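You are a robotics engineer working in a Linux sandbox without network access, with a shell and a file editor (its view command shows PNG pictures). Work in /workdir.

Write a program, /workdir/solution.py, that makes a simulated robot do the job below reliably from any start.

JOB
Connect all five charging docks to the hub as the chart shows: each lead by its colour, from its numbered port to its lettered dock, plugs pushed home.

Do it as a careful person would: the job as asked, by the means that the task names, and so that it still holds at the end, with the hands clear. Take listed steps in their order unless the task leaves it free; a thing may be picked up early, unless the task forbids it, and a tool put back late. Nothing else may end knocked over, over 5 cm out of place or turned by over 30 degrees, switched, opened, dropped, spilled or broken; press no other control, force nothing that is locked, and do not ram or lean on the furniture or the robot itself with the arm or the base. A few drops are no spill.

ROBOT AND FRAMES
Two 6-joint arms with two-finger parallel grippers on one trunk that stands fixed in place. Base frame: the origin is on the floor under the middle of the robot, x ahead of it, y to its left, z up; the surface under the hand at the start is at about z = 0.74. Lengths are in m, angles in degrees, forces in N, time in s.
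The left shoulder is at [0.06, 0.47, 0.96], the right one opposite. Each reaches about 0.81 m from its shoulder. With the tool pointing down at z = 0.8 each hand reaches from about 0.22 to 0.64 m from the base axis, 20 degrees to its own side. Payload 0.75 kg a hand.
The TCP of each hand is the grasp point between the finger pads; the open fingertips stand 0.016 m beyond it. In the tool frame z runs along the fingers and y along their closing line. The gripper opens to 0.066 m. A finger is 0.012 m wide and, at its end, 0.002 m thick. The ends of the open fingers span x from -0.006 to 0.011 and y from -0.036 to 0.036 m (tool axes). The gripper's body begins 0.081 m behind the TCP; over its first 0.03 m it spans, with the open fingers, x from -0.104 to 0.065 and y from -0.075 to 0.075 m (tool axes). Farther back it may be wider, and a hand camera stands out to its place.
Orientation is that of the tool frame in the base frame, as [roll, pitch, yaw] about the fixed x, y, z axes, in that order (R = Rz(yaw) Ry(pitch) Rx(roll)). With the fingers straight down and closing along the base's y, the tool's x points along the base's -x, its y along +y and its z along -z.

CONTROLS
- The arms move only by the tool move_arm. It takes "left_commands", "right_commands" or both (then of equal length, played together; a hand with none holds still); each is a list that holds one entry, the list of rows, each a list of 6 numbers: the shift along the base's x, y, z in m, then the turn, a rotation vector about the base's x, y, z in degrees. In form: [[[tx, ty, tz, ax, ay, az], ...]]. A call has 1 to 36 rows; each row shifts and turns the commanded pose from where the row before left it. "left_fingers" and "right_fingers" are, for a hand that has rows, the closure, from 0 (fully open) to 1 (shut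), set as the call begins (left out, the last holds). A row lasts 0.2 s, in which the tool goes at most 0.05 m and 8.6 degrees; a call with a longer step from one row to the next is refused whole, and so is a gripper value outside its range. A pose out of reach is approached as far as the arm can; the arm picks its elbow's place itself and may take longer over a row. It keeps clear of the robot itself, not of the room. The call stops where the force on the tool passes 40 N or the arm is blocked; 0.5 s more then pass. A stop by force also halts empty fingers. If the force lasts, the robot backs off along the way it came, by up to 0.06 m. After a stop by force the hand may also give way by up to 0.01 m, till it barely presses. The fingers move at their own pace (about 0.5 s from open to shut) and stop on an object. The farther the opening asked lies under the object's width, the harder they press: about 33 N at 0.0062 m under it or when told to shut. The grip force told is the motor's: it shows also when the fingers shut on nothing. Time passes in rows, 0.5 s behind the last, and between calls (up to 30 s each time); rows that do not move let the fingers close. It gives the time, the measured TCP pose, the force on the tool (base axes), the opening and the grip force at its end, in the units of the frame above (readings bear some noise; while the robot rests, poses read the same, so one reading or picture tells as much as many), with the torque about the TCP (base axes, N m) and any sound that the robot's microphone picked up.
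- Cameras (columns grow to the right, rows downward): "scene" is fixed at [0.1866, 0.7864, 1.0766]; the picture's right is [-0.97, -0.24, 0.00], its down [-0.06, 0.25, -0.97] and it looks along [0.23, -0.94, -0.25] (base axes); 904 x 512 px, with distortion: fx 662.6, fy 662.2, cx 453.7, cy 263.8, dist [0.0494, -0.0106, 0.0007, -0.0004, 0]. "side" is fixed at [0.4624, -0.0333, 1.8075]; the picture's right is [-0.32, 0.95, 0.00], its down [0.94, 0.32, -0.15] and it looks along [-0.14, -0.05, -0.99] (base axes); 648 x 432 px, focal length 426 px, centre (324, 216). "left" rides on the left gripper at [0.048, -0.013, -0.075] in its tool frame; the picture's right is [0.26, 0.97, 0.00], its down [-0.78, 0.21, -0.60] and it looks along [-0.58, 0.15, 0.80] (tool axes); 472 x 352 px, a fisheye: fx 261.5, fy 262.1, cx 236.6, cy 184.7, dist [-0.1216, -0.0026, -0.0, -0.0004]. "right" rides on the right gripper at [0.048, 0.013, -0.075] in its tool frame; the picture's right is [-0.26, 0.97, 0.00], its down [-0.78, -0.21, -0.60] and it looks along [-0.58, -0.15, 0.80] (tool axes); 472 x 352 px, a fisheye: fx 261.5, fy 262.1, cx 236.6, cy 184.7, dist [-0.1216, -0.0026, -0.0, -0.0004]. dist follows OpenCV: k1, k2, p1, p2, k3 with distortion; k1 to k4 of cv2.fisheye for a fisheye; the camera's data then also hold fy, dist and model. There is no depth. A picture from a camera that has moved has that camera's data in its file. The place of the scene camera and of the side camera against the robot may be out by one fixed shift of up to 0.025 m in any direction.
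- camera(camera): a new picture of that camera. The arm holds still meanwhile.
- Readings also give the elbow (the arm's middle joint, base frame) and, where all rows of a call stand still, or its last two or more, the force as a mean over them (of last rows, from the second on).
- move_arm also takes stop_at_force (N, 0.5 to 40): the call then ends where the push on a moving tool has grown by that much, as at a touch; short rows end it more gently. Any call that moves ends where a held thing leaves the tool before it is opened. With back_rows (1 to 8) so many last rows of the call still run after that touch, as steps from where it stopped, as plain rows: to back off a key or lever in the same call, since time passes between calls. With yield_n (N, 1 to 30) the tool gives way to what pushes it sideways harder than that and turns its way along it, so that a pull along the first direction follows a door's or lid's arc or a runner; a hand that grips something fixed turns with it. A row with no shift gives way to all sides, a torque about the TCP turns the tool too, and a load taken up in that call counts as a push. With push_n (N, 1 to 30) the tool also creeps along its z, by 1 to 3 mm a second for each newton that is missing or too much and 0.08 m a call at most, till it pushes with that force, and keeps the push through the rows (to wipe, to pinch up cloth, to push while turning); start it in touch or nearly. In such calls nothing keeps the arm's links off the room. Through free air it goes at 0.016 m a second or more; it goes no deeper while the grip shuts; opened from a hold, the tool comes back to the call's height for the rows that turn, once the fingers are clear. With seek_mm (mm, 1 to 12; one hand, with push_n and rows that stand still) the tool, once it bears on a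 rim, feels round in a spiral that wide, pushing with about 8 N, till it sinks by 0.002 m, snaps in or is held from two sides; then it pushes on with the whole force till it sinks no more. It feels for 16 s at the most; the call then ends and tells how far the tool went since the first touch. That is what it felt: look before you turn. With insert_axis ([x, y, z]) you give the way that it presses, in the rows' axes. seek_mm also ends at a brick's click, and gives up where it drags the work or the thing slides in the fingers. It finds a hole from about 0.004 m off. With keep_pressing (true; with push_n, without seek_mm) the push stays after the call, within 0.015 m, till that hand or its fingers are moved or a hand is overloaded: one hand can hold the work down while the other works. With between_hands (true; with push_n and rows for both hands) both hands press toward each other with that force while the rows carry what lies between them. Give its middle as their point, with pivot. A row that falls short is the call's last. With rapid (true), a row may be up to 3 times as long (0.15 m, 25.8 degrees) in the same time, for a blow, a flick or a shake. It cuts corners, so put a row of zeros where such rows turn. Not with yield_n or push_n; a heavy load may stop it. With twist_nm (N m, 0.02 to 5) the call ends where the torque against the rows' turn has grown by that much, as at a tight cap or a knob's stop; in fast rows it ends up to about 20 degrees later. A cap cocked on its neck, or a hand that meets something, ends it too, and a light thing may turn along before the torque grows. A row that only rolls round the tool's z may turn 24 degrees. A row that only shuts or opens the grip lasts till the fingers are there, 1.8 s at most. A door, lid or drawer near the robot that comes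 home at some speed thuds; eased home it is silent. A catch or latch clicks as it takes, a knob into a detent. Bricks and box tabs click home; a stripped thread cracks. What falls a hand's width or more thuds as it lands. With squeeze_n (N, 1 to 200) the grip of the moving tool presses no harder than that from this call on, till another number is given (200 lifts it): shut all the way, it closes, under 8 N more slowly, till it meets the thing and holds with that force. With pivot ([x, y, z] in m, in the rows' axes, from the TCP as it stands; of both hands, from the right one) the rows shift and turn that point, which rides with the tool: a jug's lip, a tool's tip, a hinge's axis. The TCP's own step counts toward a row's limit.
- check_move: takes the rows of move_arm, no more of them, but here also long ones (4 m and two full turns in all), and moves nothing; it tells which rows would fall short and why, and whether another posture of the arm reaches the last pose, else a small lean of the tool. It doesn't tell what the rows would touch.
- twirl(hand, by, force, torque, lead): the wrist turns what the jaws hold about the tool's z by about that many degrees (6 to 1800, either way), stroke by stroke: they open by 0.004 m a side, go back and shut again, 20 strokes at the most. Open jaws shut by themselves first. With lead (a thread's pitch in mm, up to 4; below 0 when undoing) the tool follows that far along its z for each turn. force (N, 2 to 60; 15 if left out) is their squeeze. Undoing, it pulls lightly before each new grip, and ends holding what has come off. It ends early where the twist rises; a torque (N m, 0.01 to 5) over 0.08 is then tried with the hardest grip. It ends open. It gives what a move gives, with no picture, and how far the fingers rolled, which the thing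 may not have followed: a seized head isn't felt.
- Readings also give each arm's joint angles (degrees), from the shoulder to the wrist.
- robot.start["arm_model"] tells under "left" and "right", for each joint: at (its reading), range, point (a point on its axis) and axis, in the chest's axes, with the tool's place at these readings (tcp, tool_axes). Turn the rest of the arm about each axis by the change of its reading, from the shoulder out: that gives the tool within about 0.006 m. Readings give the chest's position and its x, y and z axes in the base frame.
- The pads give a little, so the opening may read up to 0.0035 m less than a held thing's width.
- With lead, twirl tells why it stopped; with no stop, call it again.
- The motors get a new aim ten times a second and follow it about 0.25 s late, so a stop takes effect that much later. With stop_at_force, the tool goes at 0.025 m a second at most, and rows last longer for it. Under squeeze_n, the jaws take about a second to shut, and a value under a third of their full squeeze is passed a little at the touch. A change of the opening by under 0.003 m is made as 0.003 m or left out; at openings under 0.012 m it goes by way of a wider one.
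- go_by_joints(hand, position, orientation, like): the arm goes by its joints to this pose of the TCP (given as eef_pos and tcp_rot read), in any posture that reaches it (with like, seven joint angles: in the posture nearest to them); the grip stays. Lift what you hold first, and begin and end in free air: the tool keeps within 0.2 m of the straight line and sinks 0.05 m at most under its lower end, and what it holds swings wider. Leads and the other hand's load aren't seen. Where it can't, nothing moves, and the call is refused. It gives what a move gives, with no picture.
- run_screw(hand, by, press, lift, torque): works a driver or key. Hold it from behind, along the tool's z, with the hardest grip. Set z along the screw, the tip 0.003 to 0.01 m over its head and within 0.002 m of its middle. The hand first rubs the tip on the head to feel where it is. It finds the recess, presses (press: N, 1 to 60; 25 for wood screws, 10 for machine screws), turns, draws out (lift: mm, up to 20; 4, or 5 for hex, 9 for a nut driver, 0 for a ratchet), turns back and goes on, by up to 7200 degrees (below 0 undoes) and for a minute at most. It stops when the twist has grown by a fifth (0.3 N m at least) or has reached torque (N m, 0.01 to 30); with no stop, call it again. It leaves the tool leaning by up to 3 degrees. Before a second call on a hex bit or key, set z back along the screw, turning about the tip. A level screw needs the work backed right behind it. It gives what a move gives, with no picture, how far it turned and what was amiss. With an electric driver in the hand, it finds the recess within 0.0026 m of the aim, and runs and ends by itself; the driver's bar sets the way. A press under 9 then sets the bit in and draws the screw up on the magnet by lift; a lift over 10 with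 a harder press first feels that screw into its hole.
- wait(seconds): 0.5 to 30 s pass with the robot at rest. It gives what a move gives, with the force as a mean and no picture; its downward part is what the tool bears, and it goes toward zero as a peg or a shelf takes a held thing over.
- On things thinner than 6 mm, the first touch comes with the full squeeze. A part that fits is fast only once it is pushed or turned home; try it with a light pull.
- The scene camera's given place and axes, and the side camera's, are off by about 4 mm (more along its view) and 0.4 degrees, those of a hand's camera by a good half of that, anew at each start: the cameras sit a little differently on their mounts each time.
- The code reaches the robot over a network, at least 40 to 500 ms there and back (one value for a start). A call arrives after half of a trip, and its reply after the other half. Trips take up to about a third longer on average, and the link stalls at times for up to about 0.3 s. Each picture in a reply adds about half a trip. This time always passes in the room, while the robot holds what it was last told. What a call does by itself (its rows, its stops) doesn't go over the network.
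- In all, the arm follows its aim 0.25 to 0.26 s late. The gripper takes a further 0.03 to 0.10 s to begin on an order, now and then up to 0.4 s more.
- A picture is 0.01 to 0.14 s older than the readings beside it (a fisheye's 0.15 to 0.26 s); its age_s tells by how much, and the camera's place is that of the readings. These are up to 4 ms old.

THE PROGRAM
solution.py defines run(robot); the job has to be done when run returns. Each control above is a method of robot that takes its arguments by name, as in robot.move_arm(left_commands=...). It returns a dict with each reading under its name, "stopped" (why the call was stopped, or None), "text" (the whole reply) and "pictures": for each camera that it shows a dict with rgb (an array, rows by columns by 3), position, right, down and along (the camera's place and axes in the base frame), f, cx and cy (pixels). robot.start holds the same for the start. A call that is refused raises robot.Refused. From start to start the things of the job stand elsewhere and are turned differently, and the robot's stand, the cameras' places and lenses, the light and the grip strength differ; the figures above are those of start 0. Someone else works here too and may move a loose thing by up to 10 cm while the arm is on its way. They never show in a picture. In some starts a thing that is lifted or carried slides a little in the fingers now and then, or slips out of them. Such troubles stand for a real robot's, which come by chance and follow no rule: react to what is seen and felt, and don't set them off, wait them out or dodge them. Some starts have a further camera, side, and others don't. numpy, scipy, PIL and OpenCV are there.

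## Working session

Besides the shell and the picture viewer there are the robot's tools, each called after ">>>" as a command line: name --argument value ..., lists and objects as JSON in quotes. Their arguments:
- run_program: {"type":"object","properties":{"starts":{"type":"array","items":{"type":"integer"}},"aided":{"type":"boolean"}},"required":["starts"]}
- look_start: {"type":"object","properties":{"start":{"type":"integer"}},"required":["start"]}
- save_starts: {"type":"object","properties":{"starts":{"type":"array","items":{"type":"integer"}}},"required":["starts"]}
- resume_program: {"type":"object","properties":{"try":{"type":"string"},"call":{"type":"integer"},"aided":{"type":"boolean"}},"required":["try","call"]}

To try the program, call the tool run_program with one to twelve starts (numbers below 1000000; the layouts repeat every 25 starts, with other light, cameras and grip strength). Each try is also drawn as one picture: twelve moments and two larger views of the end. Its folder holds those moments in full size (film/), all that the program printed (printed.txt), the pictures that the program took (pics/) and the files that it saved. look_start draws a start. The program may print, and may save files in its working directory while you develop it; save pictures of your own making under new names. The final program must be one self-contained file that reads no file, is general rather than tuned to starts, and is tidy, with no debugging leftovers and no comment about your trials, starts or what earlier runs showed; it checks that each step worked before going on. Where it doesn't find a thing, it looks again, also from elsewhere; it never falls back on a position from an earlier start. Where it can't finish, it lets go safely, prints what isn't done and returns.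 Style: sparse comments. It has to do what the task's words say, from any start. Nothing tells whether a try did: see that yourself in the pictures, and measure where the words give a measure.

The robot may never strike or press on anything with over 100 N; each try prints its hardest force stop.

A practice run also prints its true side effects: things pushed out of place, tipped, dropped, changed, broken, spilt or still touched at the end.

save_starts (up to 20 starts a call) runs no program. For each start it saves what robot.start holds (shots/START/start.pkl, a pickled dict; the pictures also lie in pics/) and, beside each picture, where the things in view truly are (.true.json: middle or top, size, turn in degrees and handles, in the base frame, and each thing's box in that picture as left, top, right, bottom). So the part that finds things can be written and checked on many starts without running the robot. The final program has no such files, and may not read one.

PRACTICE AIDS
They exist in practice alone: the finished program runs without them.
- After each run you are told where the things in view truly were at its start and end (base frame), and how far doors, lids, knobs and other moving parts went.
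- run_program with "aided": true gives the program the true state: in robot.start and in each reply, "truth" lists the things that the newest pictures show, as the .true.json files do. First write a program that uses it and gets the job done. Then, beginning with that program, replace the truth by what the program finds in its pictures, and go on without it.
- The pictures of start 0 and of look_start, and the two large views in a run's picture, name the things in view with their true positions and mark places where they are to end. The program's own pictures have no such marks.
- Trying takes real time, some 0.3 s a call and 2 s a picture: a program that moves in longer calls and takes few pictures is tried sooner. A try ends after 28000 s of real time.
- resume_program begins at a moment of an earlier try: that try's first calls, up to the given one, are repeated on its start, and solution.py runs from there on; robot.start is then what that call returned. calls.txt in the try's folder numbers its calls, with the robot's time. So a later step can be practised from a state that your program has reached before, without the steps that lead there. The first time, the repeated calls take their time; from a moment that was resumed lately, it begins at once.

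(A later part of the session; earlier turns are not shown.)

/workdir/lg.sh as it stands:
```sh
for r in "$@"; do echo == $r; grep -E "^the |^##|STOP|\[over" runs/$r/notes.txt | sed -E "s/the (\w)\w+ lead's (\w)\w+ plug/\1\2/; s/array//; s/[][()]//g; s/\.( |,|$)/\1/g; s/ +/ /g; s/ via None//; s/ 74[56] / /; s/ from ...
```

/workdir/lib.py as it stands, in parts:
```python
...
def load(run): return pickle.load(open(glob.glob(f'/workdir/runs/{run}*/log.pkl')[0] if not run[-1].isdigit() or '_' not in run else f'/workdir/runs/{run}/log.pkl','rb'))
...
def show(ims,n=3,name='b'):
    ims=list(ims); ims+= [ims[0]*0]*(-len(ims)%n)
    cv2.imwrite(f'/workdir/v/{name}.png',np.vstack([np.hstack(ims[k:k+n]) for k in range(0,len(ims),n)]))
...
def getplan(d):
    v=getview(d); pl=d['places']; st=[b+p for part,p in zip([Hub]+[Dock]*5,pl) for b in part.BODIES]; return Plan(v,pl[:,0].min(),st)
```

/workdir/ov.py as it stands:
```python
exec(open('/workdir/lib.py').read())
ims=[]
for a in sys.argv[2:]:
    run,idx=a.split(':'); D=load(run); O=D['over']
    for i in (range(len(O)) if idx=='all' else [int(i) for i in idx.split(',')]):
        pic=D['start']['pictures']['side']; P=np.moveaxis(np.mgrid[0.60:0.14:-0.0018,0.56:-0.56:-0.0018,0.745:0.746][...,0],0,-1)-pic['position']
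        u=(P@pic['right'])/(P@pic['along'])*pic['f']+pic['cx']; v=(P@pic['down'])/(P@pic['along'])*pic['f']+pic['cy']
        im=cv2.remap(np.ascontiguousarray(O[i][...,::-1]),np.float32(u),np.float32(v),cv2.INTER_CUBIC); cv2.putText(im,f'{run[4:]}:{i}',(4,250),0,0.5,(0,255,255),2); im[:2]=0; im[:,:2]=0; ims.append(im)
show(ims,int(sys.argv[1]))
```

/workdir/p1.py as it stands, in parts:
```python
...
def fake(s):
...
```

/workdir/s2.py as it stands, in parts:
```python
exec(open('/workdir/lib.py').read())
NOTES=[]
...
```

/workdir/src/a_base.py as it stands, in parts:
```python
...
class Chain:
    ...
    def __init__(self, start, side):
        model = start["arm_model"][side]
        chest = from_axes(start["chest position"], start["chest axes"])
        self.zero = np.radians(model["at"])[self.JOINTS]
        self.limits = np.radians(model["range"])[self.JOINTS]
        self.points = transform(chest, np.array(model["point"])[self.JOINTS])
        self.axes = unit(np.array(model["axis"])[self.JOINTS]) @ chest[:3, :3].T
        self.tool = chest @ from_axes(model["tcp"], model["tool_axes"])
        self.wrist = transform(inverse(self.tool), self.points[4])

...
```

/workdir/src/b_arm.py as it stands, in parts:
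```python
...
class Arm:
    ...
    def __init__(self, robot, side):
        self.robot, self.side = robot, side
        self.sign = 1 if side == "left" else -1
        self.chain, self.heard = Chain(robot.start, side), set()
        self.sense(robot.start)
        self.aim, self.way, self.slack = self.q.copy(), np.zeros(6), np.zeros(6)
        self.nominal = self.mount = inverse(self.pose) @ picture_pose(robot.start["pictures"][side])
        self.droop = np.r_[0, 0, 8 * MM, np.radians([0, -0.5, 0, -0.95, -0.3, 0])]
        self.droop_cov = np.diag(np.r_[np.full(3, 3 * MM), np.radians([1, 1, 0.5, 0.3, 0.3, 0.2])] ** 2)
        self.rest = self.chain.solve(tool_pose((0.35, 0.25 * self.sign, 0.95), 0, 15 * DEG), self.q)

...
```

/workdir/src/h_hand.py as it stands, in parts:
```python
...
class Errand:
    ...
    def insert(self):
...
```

```bash
cd /workdir; cat src/e_plugs.py; bash lg.sh 019_start11
```

```text
# ---------------------------------------------------------------- plugs

# Tints as log(red / green), log(blue / green), against the table's.
TINTS = {"red": (1.18, -0.17), "yellow": (0.31, -1.35), "green": (-0.72, -0.52), "blue": (-0.39, 0.53),
         "white": (0.09, -0.1)}


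def turned(*rings):
    """A body of revolution about x, from (x, radius) in mm."""
    angles = np.arange(20) * 18 * DEG
    return np.array([(x, r * np.cos(a), r * np.sin(a)) for x, r in rings for a in angles]) * MM


class Shape:
    """A plug, from the middle of its grip; its tip points along x."""

    def __init__(self, grip, tip, width, height, rise):
        self.grip, self.tip, self.width, self.lift, self.rise = grip, X * tip * MM, width * MM, height * MM / 2, rise
        self.bodies = [grip, turned((-14, 3.95), (-23, 2.85))]
        self.stub = turned((-23, 2), (-38, 2))
        self.rear = np.minimum(grip, (-8 * MM, 1, 1))
        self.travel = (tip - 14.4) * MM

    def lying(self, x, y, yaw, roll=0.0):
        return frame((x, y, TABLE + self.lift + 0.4 * self.width * abs(np.sin(roll))), rot(yaw * Z) @ rot(roll * X))


ROUNDING = 1.5 * unit(np.array([step for step in np.ndindex(3, 3, 3) if step != (1, 1, 1)]) - 1.0)
SHAPES = {"flat": Shape((box((-12.3, -6.8, -3.15), (12.3, 6.8, 3.15))[:, None] + ROUNDING).reshape(-1, 3) * MM, 21.4, 17, 10, 0.1),
          "round": Shape(turned((-14.2, 5.1), (-13.5, 5.8), (-8, 6.2), (8, 6.2), (13.5, 5.8), (14.2, 5.1)), 20.2, 12, 12, 0.3)}


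def tint(rgb, neutral):
    level = np.log((rgb + 5) / (neutral + 5))
    return level[..., ::2] - level[..., 1:2]


def likeness(rgb, neutral, colour):
    """How surely, from 0 to 1, pixels have a lead's colour."""
    shade, wanted = tint(rgb, neutral), np.array(TINTS[colour], np.float32)
    share, size = shade @ wanted / (wanted @ wanted), np.linalg.norm(shade, axis=-1)
    lit = ramp(rgb.max(-1) / neutral.max(-1), 0.2, 0.32)
    if colour == "white":
        return ramp(share, 0.2, 0.55) * ramp(size, 0.42, 0.3) * ramp(rgb[..., 1] / neutral[..., 1], 0.33, 0.45)
    return ramp(share, 0.22, 0.5) * ramp(share * np.linalg.norm(wanted) / (size + 1e-6), 0.82, 0.92) * lit


class Sighting:
    def __init__(self, colour, kind, pose, score, detail):
        self.colour, self.kind, self.pose, self.score, self.detail = colour, kind, pose, score, detail

    @property
    def place(self):
        return self.pose[:3, 3]

    @property
    def trust(self):
        return (self.score - 0.45) * min(self.detail, 5)


class Plan:
    """A view of the table before the row, redrawn from above at the height of lying plugs, a millimetre to a pixel."""
    CORNER = np.array([0.15, -0.62, TABLE + 5.5 * MM])
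    GRID = np.moveaxis(np.mgrid[:450, :1240, :1][..., 0], 0, -1) * MM + CORNER

    def __init__(self, view, front, standing):
        self.view = view
        uv = view.project(self.GRID)
        self.rgb = rgb = sample(view.rgb, uv)
        distance = np.linalg.norm(self.GRID - view.eye, axis=-1)
        self.detail = np.float32((view.eye[2] - TABLE) ** 0.5 / distance ** 1.5)
        self.valid = sample(view.free * ~view.cover(standing, 1), uv) > 0.99
        self.valid &= (self.detail > 1.5) & (view.eye[2] - TABLE > 0.25 * distance) & (self.GRID[..., 0] < front + 0.01)
        bare = rgb[self.valid & (self.GRID[..., 0] > 0.24) & (np.abs(self.GRID[..., 1]) < 0.45)]
        self.neutral = np.median(bare[::7], axis=0) if len(bare) > 1500 else None
        self.colours = {colour: np.zeros(self.valid.shape, np.float32) for colour in TINTS}
        if self.neutral is None:
            self.valid[:] = False
            return
        around = np.float32(cv2.medianBlur(np.where(self.valid[..., None], rgb, self.neutral).astype(np.uint8), 61))
        for colour, layer in self.colours.items():
            layer[self.valid] = likeness(rgb[self.valid], around[self.valid] if colour == "white" else self.neutral, colour)
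        fringes = cv2.dilate(np.maximum(self.colours["red"], self.colours["yellow"]), np.ones((7, 7)))
        lighter = rgb[..., 0] / (around[..., 0] + 1) + 0.3 * ramp(self.detail, 3, 4.2)
        self.colours["white"] *= ramp(lighter, 0.88, 1.08) * ramp(fringes, 0.5, 0.1)

    @classmethod
    def cells(cls, points):
        return (np.asarray(points)[..., 1::-1] - cls.CORNER[1::-1]) / MM

    def at(self, layer, points):
        return sample(np.float32(layer), self.cells(points))

    def overlooks(self, sighting):
        """Whether a plug would show here at least as well as it did."""
        ring = transform(sighting.pose, box((-36, -12, 0), (20, 12, 0)) * MM)
        return self.at(self.valid, ring).min() > 0.99 and self.at(self.detail, sighting.place) > min(3.5, sighting.detail)

    def overlap(self, first, second):
        """Above 0 if the first lead runs unbroken through its clearest crossing with the second, below 0 if that does."""
        layers = [blur(self.colours[colour], 1.5) for colour in (first, second)]
        cells = np.argwhere(np.min([cv2.dilate(layer, np.ones((15, 15))) for layer in layers], axis=0) > 0.3)[:, ::-1]
        if not len(cells):
            return 0
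        angles = np.arange(0, 180, 7.5) * DEG
        ways = np.c_[np.cos(angles), np.sin(angles)]
        rays = ways[:, None, None] * np.array([[-14, -11, -8], [8, 11, 14]])[..., None]
        runs = np.array([sample(layer, cells[:, None, None, None] + rays).mean(3).prod(2) ** 0.5 for layer in layers])
        clarity = runs.max(2).prod(0) * ramp(np.abs(np.sin(np.subtract(*angles[runs.argmax(2)]))), 0.2, 0.6)
        best = clarity.argmax()
        if clarity[best] < 0.1:
            return 0
        grid = cells[best] + np.moveaxis(np.mgrid[-12:12.1:0.5, -12:12.1:0.5], 0, -1) @ ways[runs[:, best].argmax(1)]
        contrast = sample(self.rgb, grid)
        contrast -= np.median(contrast, axis=(0, 1))
        looks = [np.average(contrast, (0, 1), sample(layer, grid) ** 3 + 1e-6) for layer in layers]
        one, other = np.moveaxis(contrast @ np.linalg.pinv(looks), -1, 0)[:, 10:-10, 10:-10]
        return float(np.clip(one.max(1).min(), 0, 1) - np.clip(other.max(0).min(), 0, 1)) * ramp(clarity[best], 0.1, 0.4)

    def stencils(self, shape, pose, half, shaded):
        """Where a plug at this pose shows, with or without its shaded side, and a band round it."""
        whole, lit = np.zeros((2, 6 * half + 3, 6 * half + 3), np.uint8)
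        for body in shape.bodies + [shape.stub]:
            rays = transform(pose, body) - self.view.eye
            hits = self.view.eye + rays * (self.CORNER[2] - self.view.eye[2]) / rays[:, 2:]
            corners = np.int32(3 * (self.cells(hits) - self.cells(pose[:3, 3]) + half) + 1.5)
            cv2.fillConvexPoly(whole, cv2.convexHull(corners), 1)
            cv2.fillConvexPoly(lit, cv2.convexHull(corners[shaded | (body[:, 2] > 0.4 * body[:, 2].max())]), 1)
        band = cv2.dilate(whole, np.ones((37, 37))) - whole
        return [cv2.resize(np.float32(mask), (2 * half + 1,) * 2, interpolation=cv2.INTER_AREA) for mask in (lit, band)]

    def plugs(self, colour):
        """The plugs of a colour that lie in sight, surest first."""
        half, slack, layer, found = 46, 10, self.colours[colour], []
        hidden = np.max([~self.valid] + [other for other in self.colours.values() if other is not layer], axis=0)
        evidence = np.pad(np.maximum(layer, 0.4 * hidden), half + slack, constant_values=0.4)
        thickness = blur(layer, 7) * (blur(layer, 3) > 0.7)
        cable = cv2.dilate(layer, np.ones((3, 3)))
        yaws = np.arange(0, 360, 4) * DEG
        rays = np.c_[np.cos(yaws), np.sin(yaws), 0 * yaws][:, None] * np.arange(16, 37)[:, None] * -MM
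        for _ in range(5):
            row, column = np.unravel_index(thickness.argmax(), thickness.shape)
            if thickness[row, column] < 0.35:
                break
            cv2.circle(thickness, (int(column), int(row)), 20, 0, -1)
            window = evidence[row:, column:][:2 * (half + slack) + 1, :2 * (half + slack) + 1]

            def trial(kind, yaw):
                pose = SHAPES[kind].lying(*self.GRID[row, column, :2], yaw)
                lit, band = self.stencils(SHAPES[kind], pose, half, colour != "white")
                inside, outside = (cv2.matchTemplate(window, mask, cv2.TM_CCORR) for mask in (lit, band))
                scores = inside / (lit.sum() + outside)
                step = np.array(np.unravel_index(scores.argmax(), scores.shape)) - slack
                return Sighting(colour, kind, shifted(pose, np.r_[step, 0] * MM), scores.max(), self.detail[row, column])

            tails = self.at(cable, self.GRID[row, column] + rays).mean(1)
            if tails.max() > 0.45:
                rough = [max((trial(kind, yaws[tails.argmax()] + turn * DEG) for turn in range(-24, 25, 8)),
                             key=lambda s: s.score) for kind in SHAPES]
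                found.append(max((trial(s.kind, heading(s.pose) + turn * DEG) for s in rough for turn in (-3, 0, 3)),
                                 key=lambda s: s.score))
        found = sorted((s for s in found if s.score > 0.58), key=lambda s: -s.score)
        return [s for k, s in enumerate(found) if all(np.linalg.norm(s.place - t.place) > 16 * MM for t in found[:k])]


def contour(view, shape, pose):
    """Points on the plug's silhouette, with their tangents and outward directions."""
    bodies, pieces = [transform(pose, body) for body in shape.bodies + [shape.stub]], []
    for index, body in enumerate(bodies[:-1]):
        ring = view.outline(body)
        ring = np.vstack([ring, ring[:1]])
        way = np.r_[0, np.cumsum(np.linalg.norm(np.diff(view.project(ring), axis=0), axis=1))]
        marks = np.linspace(0, way[-1], int(np.clip(way[-1] / 3, 12, 60)), endpoint=False)
        points, ahead = (np.stack([np.interp(marks + k, way, ring[:, axis], period=way[-1]) for axis in range(3)], 1)
                         for k in (0, 0.5))
        clear = view.free * ~view.cover(bodies[:index] + bodies[index + 1:], 2)
        sight = unit(points - view.eye)
        outward = sight - unit(body.mean(0) - view.eye)
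        pieces.append(np.stack([points, unit(ahead - points), outward])[:, sample(clear, view.project(points)) > 0.99])
    return np.concatenate(pieces, 1)


def fit_plug(view, neutral, colour, kind, expected, spread, start=None, reaches=(7, 5, 3, 2, 2)):
    """Fits a plug's pose to its silhouette; spread is the doubt along and about its own axes.

    Gives the pose and the share of the silhouette that fits.
    """
    pose, prior, share = expected if start is None else start, np.diag(np.asarray(spread) ** -2.0), 0
    soft = 16 * np.sqrt(view.rgb)
    for reach in reaches:
        points, tangents, outward = contour(view, SHAPES[kind], pose)
        if len(points) < 12:
            return expected, 0
        uv, normal = view.normals(points, tangents, outward)
        steps, lines = across(uv, normal, reach)
        profile = sample(soft, lines).mean(0)
        own = likeness((profile / 16) ** 2, neutral, colour)
        beyond = 1 - np.roll(own, -9, 1)
        if colour == "white":
            beyond = np.maximum(beyond, 0.7 * ramp(np.roll(profile, 9, 1) / (np.roll(profile, -9, 1) + 1), 1.05, 1.2)[..., 0])
        change = 4 * np.linalg.norm(gaussian_filter1d(profile, 2.5, axis=1, order=1), axis=2)
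        offset, height = peak(steps, change * gaussian_filter1d(np.roll(own, 9, 1) * beyond, 3), reach)
        target, local = uv + offset[:, None] * normal, transform(inverse(pose), points)
        for _ in range(3):
            residual, gradient = view.misfit(transform(pose, local), target, normal)
            gradient = gradient @ pose[:3, :3]
            jacobian = np.c_[gradient, np.cross(local, gradient)]
            weight = np.minimum(height / 5, 1) ** 2 * robust(residual, 0.7 * reach)
            away = twist(np.eye(4), inverse(expected) @ pose)
            step = -np.linalg.solve((jacobian.T * weight) @ jacobian + prior, jacobian.T @ (weight * residual) + prior @ away)
            pose = pose @ twisted(np.eye(4), step)
        share = weight.mean()
    return pose, share
== 019_start11

rr A L22 427 61 -24 via 402.6, 120 , -21 @0
yf 1 L22 417 -13 -7
## FAULT socket yf
## yf has slipped the fingers
## yf has come out
yf 1 L22 493 66 0 @1
wf 5 R15 480 -120 1 via 302.6, -160 , 68 @2
yr C R22 411 -104 -31
## FAULT carry yr
## !! heard: thud
## yr has slipped the fingers
yr C R22 431 -182 -52 @3
wf 5 R15 303 -158 63
## wf does not go into its socket
wf 5 R15 297 -165 63 @4
br B R8 390 -296 27 via 322.6, -350 , 0 @5
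wr E R22 479 -213 5 via 322.6, -160 , -70 @6
bf 4 R15 356 -210 23 via 282.6, -210 , 0 @7
wr E R22 322 -160 -68 @8
rf 2 L28 462 143 -24 @9
gr D L8 473 230 39 via 362.6, 300 , -40 @10
rr A L22 402 121 -16
## rr does not show close by
rr A L22 433 82 3
## a cable lies across rr
rr A lefttug 22 433 82 4 via 322.6, 10 , -70 @11
rr A L22 322 4 -68 @12
br B R28 321 -351 0 via 322.6, -280 , 0 @13
bf 4 R22 279 -211 0 via 322.6, -40 , 12 @14
br B R28 315 -278 7 via 322.6, -110 , 0 @15
bf 4 R22 321 -40 19 @16
br B R22 323 -108 9 via 322.6, -70 , -70 @17
br B L22 324 -68 -72 @18
gf 3 L22 416 300 39 via 322.6, 0 , -40 @19
gr D L22 376 306 20 via 322.6, 100 , 0
## gr is not where it was
gf 3 R34 331 34 7 @20
## gr cannot be taken up
## not done: gr is not home
## calls 700 time 1014.0 cpu 105.3
```

```bash
cd /workdir; python3 ov.py 3 019_start11:9,10,11,12,16,18,19,20; ls runs/019_start11 runs/019_start11/film; grep -n "gr\|green" runs/019_start11/notes.txt | tail -12
```

```text
runs/019_start11:
calls.txt
film
film.png
log.pkl
notes.txt
pics
printed.txt
solution.py

runs/019_start11/film:
00_0s.png
01_44s.png
02_82s.png
03_120s.png
04_172s.png
05_242s.png
06_371s.png
07_510s.png
08_666s.png
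09_778s.png
10_915s.png
11_1014s.png
529:## the green lead's round plug cannot be taken up
539:  gap green flat share 0.80 colour 1.00 [0.1 0.  0.6]
549:## the green lead's round plug cannot be taken up
551:## the green lead's round plug cannot be taken up
553:## the green lead's round plug cannot be taken up
555:## the green lead's round plug cannot be taken up
565:  gap green flat share 0.77 colour 1.00 [0.3 0.  0.4]
575:## the green lead's round plug cannot be taken up
577:## the green lead's round plug cannot be taken up
579:## the green lead's round plug cannot be taken up
581:## the green lead's round plug cannot be taken up
582:## not done: the green lead's round plug is not home
```

View /workdir/v/b.png

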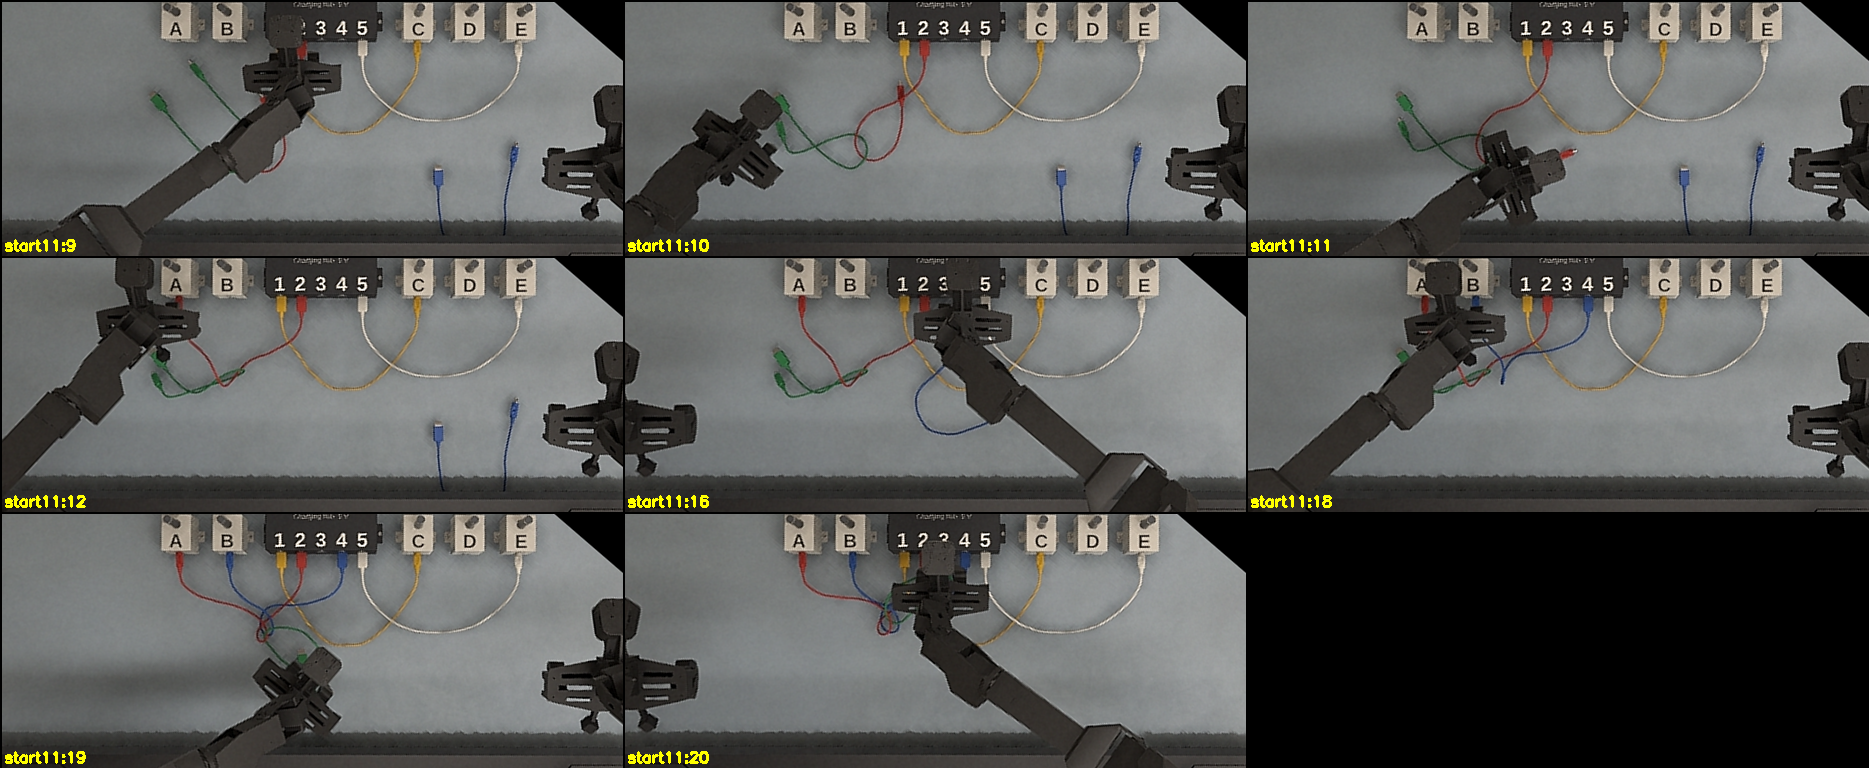

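```bash
cd /workdir; python3 - <<'E'
exec(open('/workdir/lib.py').read())
D=load('019_start11')
D['over'].insert(0,D['start']['pictures']['side']['rgb'])
ims=[]
for i in (0,1,2,4,8,9,10,11):
    pic=D['start']['pictures']['side']; P=np.moveaxis(np.mgrid[0.60:0.14:-0.0018,0.56:-0.56:-0.0018,0.745:0.746][...,0],0,-1)-pic['position']
    u=(P@pic['right'])/(P@pic['along'])*pic['f']+pic['cx']; v=(P@pic['down'])/(P@pic['along'])*pic['f']+pic['cy']
    im=cv2.remap(np.ascontiguousarray(D['over'][i][...,::-1]),np.float32(u),np.float32(v),cv2.INTER_CUBIC); cv2.putText(im,f'{i-1}',(4,250),0,0.5,(0,255,255),2); ims.append(im)
show(ims,3)
E
sed -n 1,30p runs/019_start11/notes.txt | grep -v "\[view"; grep -n crossing runs/019_start11/notes.txt
```

```text
crossing white blue 1.00
the red lead's round plug A left 22 from [427.  61. 746.] -24 via (array([402.6, 120. ]), -21)
  locate round score 0.87 det 5.6 share 0.88 clutter 0 [427.6  60.  745.3] -25.3 roll 0.0 moved [ 0.6 -1.  -0.7]
  locate round score 0.84 det 8.2 share 0.89 clutter 0 [428.   59.9 745.1] -25.5 roll 0.0 moved [ 0.  -0.1 -0.9]
  cover 0
  down [ 0.5 -1.5 -0.4] [ 0.2 -0.8  0.9]
  inspect share 0.89 [ 0.1  0.  -0.3 -0.1  0.9  0.1] w 10.7
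      [over 0]
the yellow lead's flat plug 1 left 22 from [417. -13. 745.] -7 via None
  locate flat score 0.89 det 5.6 share 0.90 clutter 0 [417.7 -14.3 744.7] -6.0 roll 0.0 moved [ 0.7 -1.3 -0.3]
  locate flat score 0.90 det 8.2 share 0.87 clutter 0 [417.7 -14.2 745. ] -5.5 roll 0.0 moved [ 0.7 -0.2  0. ]
  cover 0
  down [-0.8  0.4 -0.6] [-3.9  5.3  4.1]
11:crossing white blue 1.00
```

View /workdir/v/b.png

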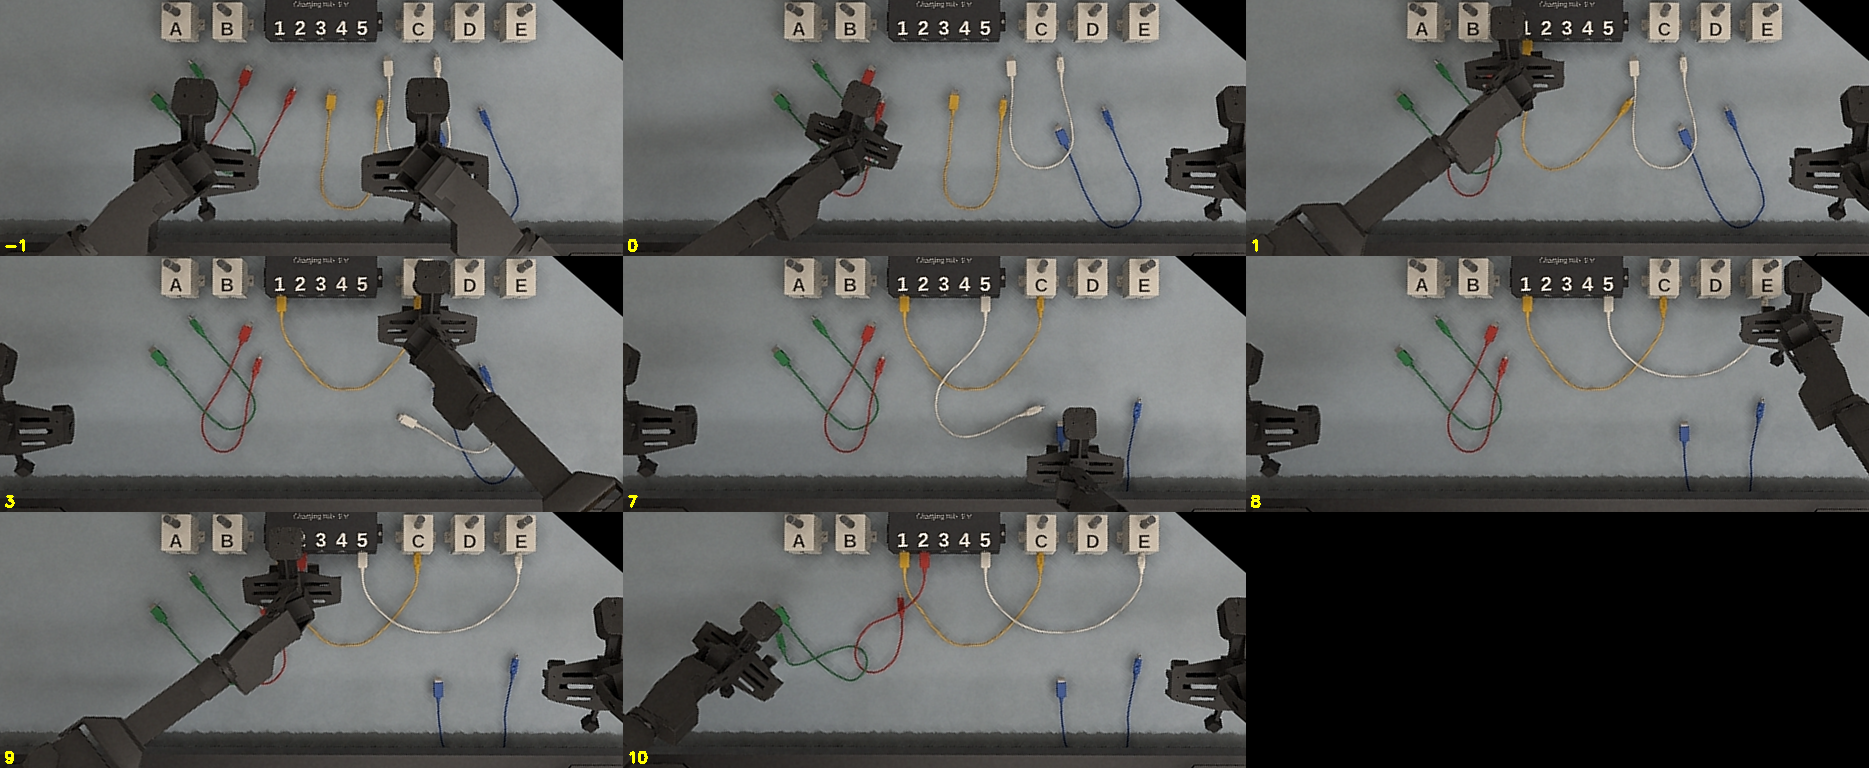

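View /workdir/runs/019_start11/film/11_1014s.png

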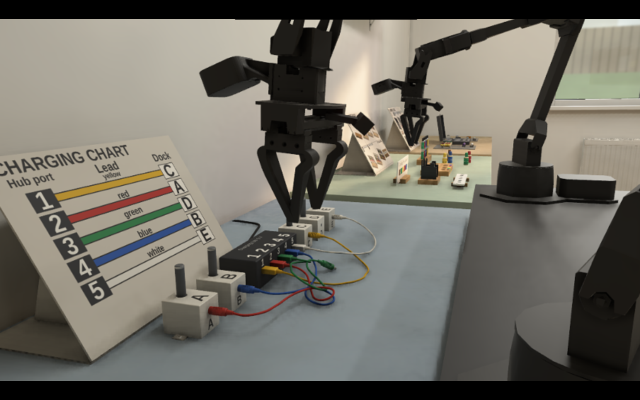

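```bash
cd /workdir; cat p1.py; cat lib.py; ls shots | tr '\n' ' '; ls shots/11 shots/11/pics; ls runs | tr '\n' ' '
```

```text
exec(open('/workdir/lib.py').read())
import json
def paint(job,p):
    job.cables[p.colour][:]=0
    a,b=job.pose_of(p),job.pose_of(p.partner); t=np.linspace(0,1,40)[:,None]
    for k in np.arange(0.02,0.4,0.005):
        P=[behind(a,.023),behind(a,k),behind(b,k),behind(b,.023)]; c=(1-t)**3*P[0]+3*t*(1-t)**2*P[1]+3*t*t*(1-t)*P[2]+t**3*P[3]
        if np.linalg.norm(np.diff(c,axis=0),axis=1).sum()>0.375: break
    cv2.polylines(job.cables[p.colour],[Plan.cells(c).astype(np.int32)],False,1,4)
    for q in (a,b): cv2.fillConvexPoly(job.cables[p.colour],cv2.convexHull(Plan.cells(transform(q,p.shape.grip)).astype(np.int32)),1)
def put(job,p,pose):
    if pose is None: p.home,p.seen=True,None
    else: p.seen=Sighting(p.colour,p.kind,pose,0.9,4); p.last=pose
def fake(s):
    rb=Rb(); rb.start=pickle.load(open(f'/workdir/shots/{s}/start.pkl','rb')); job=Job(rb); o=OFF.get(s%25,0)
    job.bench.add(Hub,np.array([0.525,-0.005+o]),(1e-3,1e-3))
    for y in (0.25,0.16,-0.175,-0.265,-0.355): job.bench.add(Dock,np.array([0.525,y+o]),(1e-3,1e-3))
    T={}
    for f in glob.glob(f'/workdir/shots/{s}/pics/*.true.json'):
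        for t in json.load(open(f))['things']:
            if 'plug' in t['name']: T[tuple(t['name'].split()[:2])]=t
    chart=dict(yellow=(0,3),red=(1,1),green=(2,4),blue=(3,2),white=(4,5))
    for p in job.plugs:
        p.part,p.offset=(0,Hub.SOCKETS[chart[p.colour][0]]) if p.kind=='flat' else (chart[p.colour][1],Dock.SOCKETS[0])
    for p in job.plugs:
        t=T.get((p.colour,p.kind))
        if t is None:
            u=T.get((p.colour,p.partner.kind)) or dict(centre=[0.42,o+dict(green=.25,red=.07,yellow=0,white=-.2,blue=-.33)[p.colour]+(0.045 if p.kind=='round' else -0.045),0],yaw=-90)
            t=dict(centre=np.add(u['centre'],(0,0.09 if p.kind=='flat' else -0.09,0)),yaw=u['yaw'])
        put(job,p,p.shape.lying(*t['centre'][:2],(t['yaw']+90)*DEG))
    for p in job.plugs[::2]: paint(job,p)
    UP={1:'rg',4:'rg',5:'wb',11:'wb',18:'wb yr',8:'yr',9:'yr',17:'yr',24:'bw gr',10:'ry',12:'ry',3:'ry'}; N={c[0]:c for c in TINTS}
    for a,b in ('gr','ry','yw','wb'): job.upper[frozenset((N[a],N[b]))]=N[(a,b)[FLIP]]
    for a,b in UP.get(s%25,'').split()*(FLIP==0): job.upper[frozenset((N[a],N[b]))]=N[a]
    return job
import os
FLIP=int(os.environ.get('FLIP',0)); dice=np.random.default_rng(FLIP)
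def settle(job,p,spot):
    put(job,p,spot); q=p.partner
    for a,b in ((q,p),(p,q)):
        if a.home: continue
        A,B=job.pose_of(a),job.pose_of(b); d=A[:2,3]-B[:2,3]; n=np.linalg.norm(d); xy=B[:2,3]+d*min(1,0.335/n); n=min(n,0.335); ch=np.arctan2(d[1],d[0]); sl=1-n/0.42
        sd=1 if a.kind=='flat' else -1; lp=b.home and sd*d[1]<-0.04
        if b.home and not lp: ch=sd*(sd*ch%(2*np.pi))
        nat=np.sign(ch)*max(0,abs(ch)-sl**.5*(2+.3*sl)+(n>0.19)*(12 if b.home else 4)*DEG+lp*25*DEG); h=heading(A)
        tol=np.interp(n,(0.16,0.21),(19,3))*DEG*(1 if a is p else 1.5)
        put(job,a,a.shape.lying(*xy,np.clip(h,nat-tol,nat+tol)+dice.normal()*4*DEG*(a is p or n>0.2)))
    paint(job,p)
def pic(job,txt):
    im=np.full((450,1240,3),90,np.uint8)
    for c,bgr in (('white',(255,255,255)),('green',(0,200,0)),('yellow',(0,220,255)),('blue',(255,100,0)),('red',(0,0,255))): im[job.cables[c]>0.5]=bgr
    im=np.ascontiguousarray(cv2.resize(im[:390,80:1160][::-1,::-1],None,fx=1/3.2,fy=1/3.2,interpolation=cv2.INTER_AREA)); cv2.putText(im,txt,(2,118),0,0.4,(0,255,255),1); im[:2]=0; im[:,:2]=0; return im
if __name__=='__main__':
  ims=[]
  for s in map(int,sys.argv[1:]):
    job=fake(s); t=time.time(); P=Planner(job); out=[]; ims.append(pic(job,str(s)))
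    while P.next_plug() and len(out)<30:
        job.known_takers={}; m=P.next_move()
        if not m: out.append(f'STUCK {P.next_plug()}'); break
        e,spot,_=m; p=e.plug; hook=[l[0].colour[0] for l in P.leads if P.lies_under(p,l[0]) and outside(hull(P.area(l[0])),p.seen.place)<0]; P.note_lift(p); settle(job,p,spot)
        if spot is not None: p.tried.append(spot[1,3])
        if hook: out.append('HOOK'+hook[0])
        out.append(p.colour[0]+p.kind[0]+(f'({spot[0,3]*100:.0f},{spot[1,3]*100:.0f},{heading(spot)/DEG:.0f})' if spot is not None else f'={e.arm.side[0].upper()}{e.pitch/DEG:.0f}')); ims.append(pic(job,out[-1]))
    print(s,'o',OFF.get(s,0),len(out),f'{time.time()-t:.0f}s',' '.join(out),flush=True)
  show(ims[:44],4)
import pickle,time,sys,glob,re
for f in sorted(glob.glob('/workdir/src/[a-z]_*.py')): exec(compile(open(f).read(),f,'exec'))
np.set_printoptions(precision=1,suppress=True,linewidth=200)
def note(*a): pass
def keep(*a): pass
def mark(*a): pass
class Rb: pass
OFF={0:-.05,1:-.05,16:-.05,23:-.05,9:-.1,10:.05,20:.05,12:.1,18:.1}
def load(run): return pickle.load(open(glob.glob(f'/workdir/runs/{run}*/log.pkl')[0] if not run[-1].isdigit() or '_' not in run else f'/workdir/runs/{run}/log.pkl','rb'))
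def getview(d):
    v=View(d['pic'],d['mount']); v.free[v.cover(fingers(np.eye(4),d['width']),3)]=0; v.pose=d['pose']; v.tracked=d['tracked']; v.q=d['q']; return v
def draw(d,k=1.0,crop=None,txt='',marks=True):
    v=getview(d); im=cv2.resize(v.rgb[...,::-1],None,fx=k,fy=k,interpolation=cv2.INTER_CUBIC); im=(np.clip(im/255,0,1)**0.75*255).astype(np.uint8)
    for c,kind,pose in d['marks']*marks:
        for u in v.project(np.vstack([contour(v,SHAPES[kind],pose)[0],transform(pose,SHAPES[kind].tip)])): cv2.circle(im,((u+0.5)*k-0.5).round().astype(int),0 if k<2 else 1,(255,0,255),-1)
    if crop: im=im[int(crop[1]*k):int(crop[3]*k),int(crop[0]*k):int(crop[2]*k)]
    im=np.ascontiguousarray(im[::-1,::-1]); cv2.putText(im,str(txt),(4,16),0,0.55,(0,255,255),2); return im
def show(ims,n=3,name='b'):
    ims=list(ims); ims+= [ims[0]*0]*(-len(ims)%n)
    cv2.imwrite(f'/workdir/v/{name}.png',np.vstack([np.hstack(ims[k:k+n]) for k in range(0,len(ims),n)]))
def plugtruth(d): return {tuple(t['name'].split()[:2]):t for t in d['truth'] or [] if 'plug' in t['name']}
def getplan(d):
    v=getview(d); pl=d['places']; st=[b+p for part,p in zip([Hub]+[Dock]*5,pl) for b in part.BODIES]; return Plan(v,pl[:,0].min(),st)
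0 1 10 1003 11 12 13 14 15 16 17 18 19 2 20 21 22 23 24 25 26 3 4 5 6 7 8 9 shots/11:
pics
start.pkl

shots/11/pics:
000_left.json
000_left.png
000_left.true.json
000_right.json
000_right.png
000_right.true.json
000_scene.json
000_scene.png
000_scene.true.json
000_side.json
000_side.png
000_side.true.json
003_start0 004_start0 005_start0 006_start0 007_start0 008_start0 009_start0 010_start1 010_start2 011_start12 011_start17 011_start20 011_start3 011_start7 011_start9 012_start12 012_start3 013_start12 013_start3 014_start0 014_start10 014_start2 014_start3 015_start0 015_start10 015_start12 015_start2 015_start24 015_start3 015_start5 015_start9 016_start0 017_start0 017_start1 017_start18 017_start4 017_start5 017_start8 018_start10 018_start11 018_start2 018_start26 018_start3 018_start6 018_start7 018_start9 019_start11 019_start13 019_start14 019_start15 
```

```bash
cd /workdir; cat > y1.py <<'E'
exec(open('/workdir/p1.py').read().split("if __name__")[0])
ims=[]
for s in range(25):
    job=fake(s); ims.append(cv2.resize(pic(job,str(s)),None,fx=1.1,fy=1.1))
show(ims,5)
E
python3 y1.py
```

```text
(no output)
```

View /workdir/v/b.png

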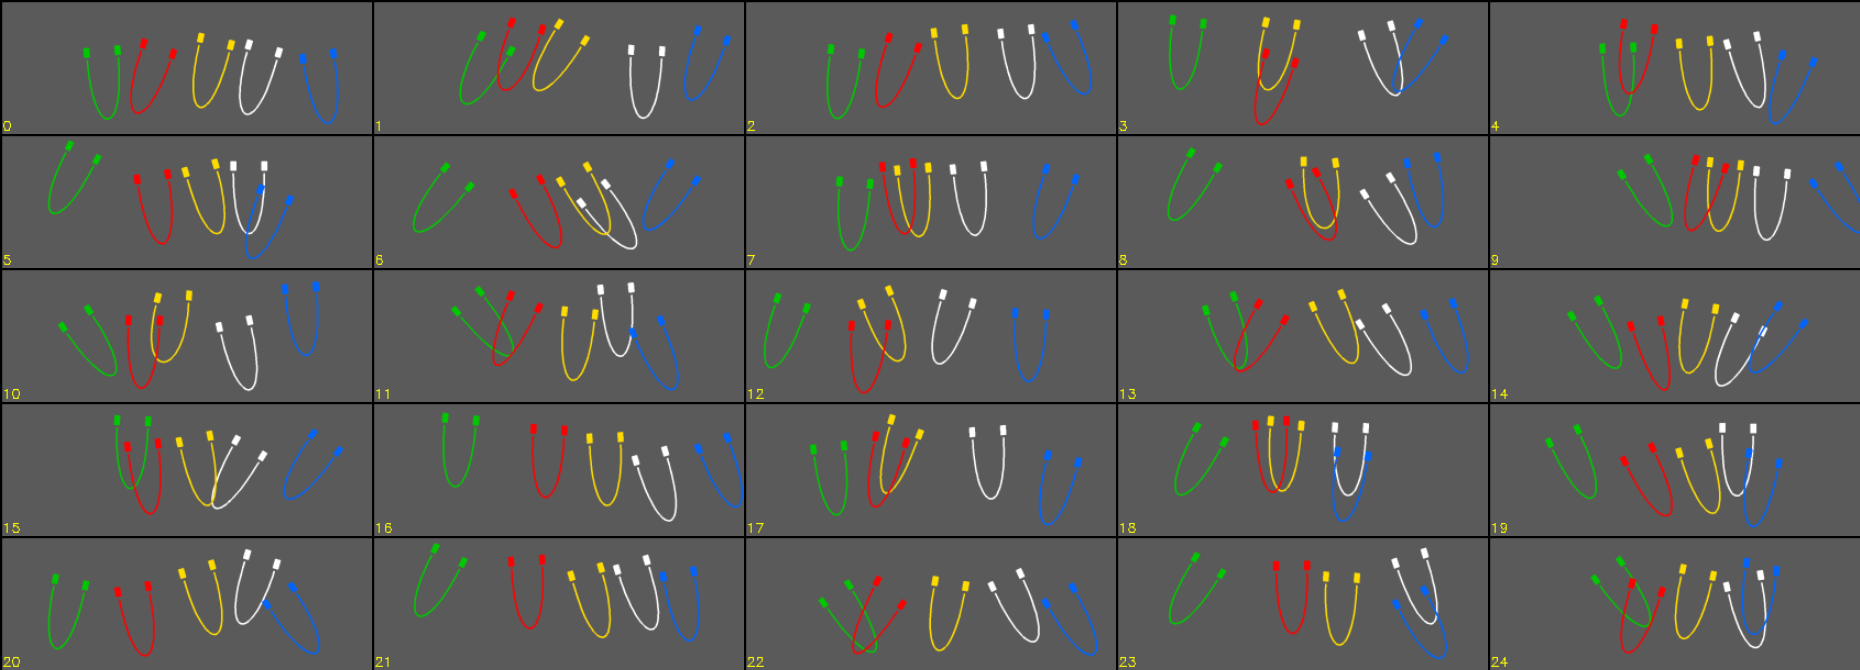

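```bash
cd /workdir; awk '/\[view/{v=$2;next} /^the |^##|\[over/{print v": "substr($0,1,70)}' runs/019_start11/notes.txt | sed -n '1,3p;24,60p'; cat v2.py
```

```text
9: the red lead's round plug A left 22 from [427.  61. 746.] -24 via (arr
14:       [over 0]
14: the yellow lead's flat plug 1 left 22 from [417. -13. 745.] -7 via Non
69:       [over 6]
69: the blue lead's flat plug 4 right 15 from [ 356. -210.  745.] 23 via (
74:       [over 7]
74: the white lead's round plug E right 22 from [ 322. -160.  746.] -68 vi
80:       [over 8]
80: the red lead's flat plug 2 left 28 from [462. 143. 745.] -24 via None
86:       [over 9]
86: the green lead's round plug D left 8 from [473. 230. 746.] 39 via (arr
91:       [over 10]
91: the red lead's round plug A left 22 from [402. 121. 746.] -16 via None
92: ## the red lead's round plug does not show from close by
93: the red lead's round plug A left 22 from [433.  82. 746.] 3 via None
95: ## a cable lies across the red lead's round plug
95: the red lead's round plug A lefttug 22 from [433.  82. 746.] 4 via (ar
98:       [over 11]
98: the red lead's round plug A left 22 from [322.   4. 746.] -68 via None
104:       [over 12]
104: the blue lead's round plug B right 28 from [ 321. -351.  746.] 0 via (
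109:       [over 13]
109: the blue lead's flat plug 4 right 22 from [ 279. -211.  745.] 0 via (a
114:       [over 14]
114: the blue lead's round plug B right 28 from [ 315. -278.  746.] 7 via (
119:       [over 15]
119: the blue lead's flat plug 4 right 22 from [321. -40. 745.] 19 via None
125:       [over 16]
125: the blue lead's round plug B right 22 from [ 323. -108.  746.] 9 via (
130:       [over 17]
130: the blue lead's round plug B left 22 from [324. -68. 746.] -72 via Non
136:       [over 18]
136: the green lead's flat plug 3 left 22 from [416. 300. 745.] 39 via (arr
141:       [over 19]
141: the green lead's round plug D left 22 from [376. 306. 746.] 20 via (ar
142: ## the green lead's round plug is not where it was
147: the green lead's flat plug 3 right 34 from [331.  34. 745.] 7 via None
153:       [over 20]
165: ## the green lead's round plug cannot be taken up
166: ## the green lead's round plug cannot be taken up
exec(open('/workdir/lib.py').read())
ims=[]
for a in sys.argv[1:]:
    run,idx=a.split(':'); D=load(run)
    for i in idx.split(','): ims.append(draw(D['views'][int(i)],1.0,None,f'{run[4:]}:{i}'))
show(ims,3)
```

```bash
cd /workdir; cat > v3.py <<'E'
# plan views: RUN:i,j  [y0 y1]
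exec(open('/workdir/lib.py').read())
ims=[]; y0,y1=float(sys.argv[2]),float(sys.argv[3])
for a in sys.argv[4:]:
    run,idx=a.split(':'); D=load(run)
    for i in idx.split(','):
        P=getplan(D['views'][int(i)]); im=np.where(P.valid[...,None],P.rgb,P.rgb*0.5)[40:380,int((y0+.62)*1000):int((y1+.62)*1000)][::-1,::-1,::-1]
        im=cv2.resize((np.clip(im/255,0,1)**0.75*255).astype(np.uint8),None,fx=1.3,fy=1.3); cv2.putText(im,f'{run[4:]}:{i}',(4,16),0,0.55,(0,255,255),2); ims.append(im)
show(ims,int(sys.argv[1]))
E
python3 v3.py 4 0.0 0.36 019_start11:3,10,14,81,91,98,99,137
```

```text
(no output)
```

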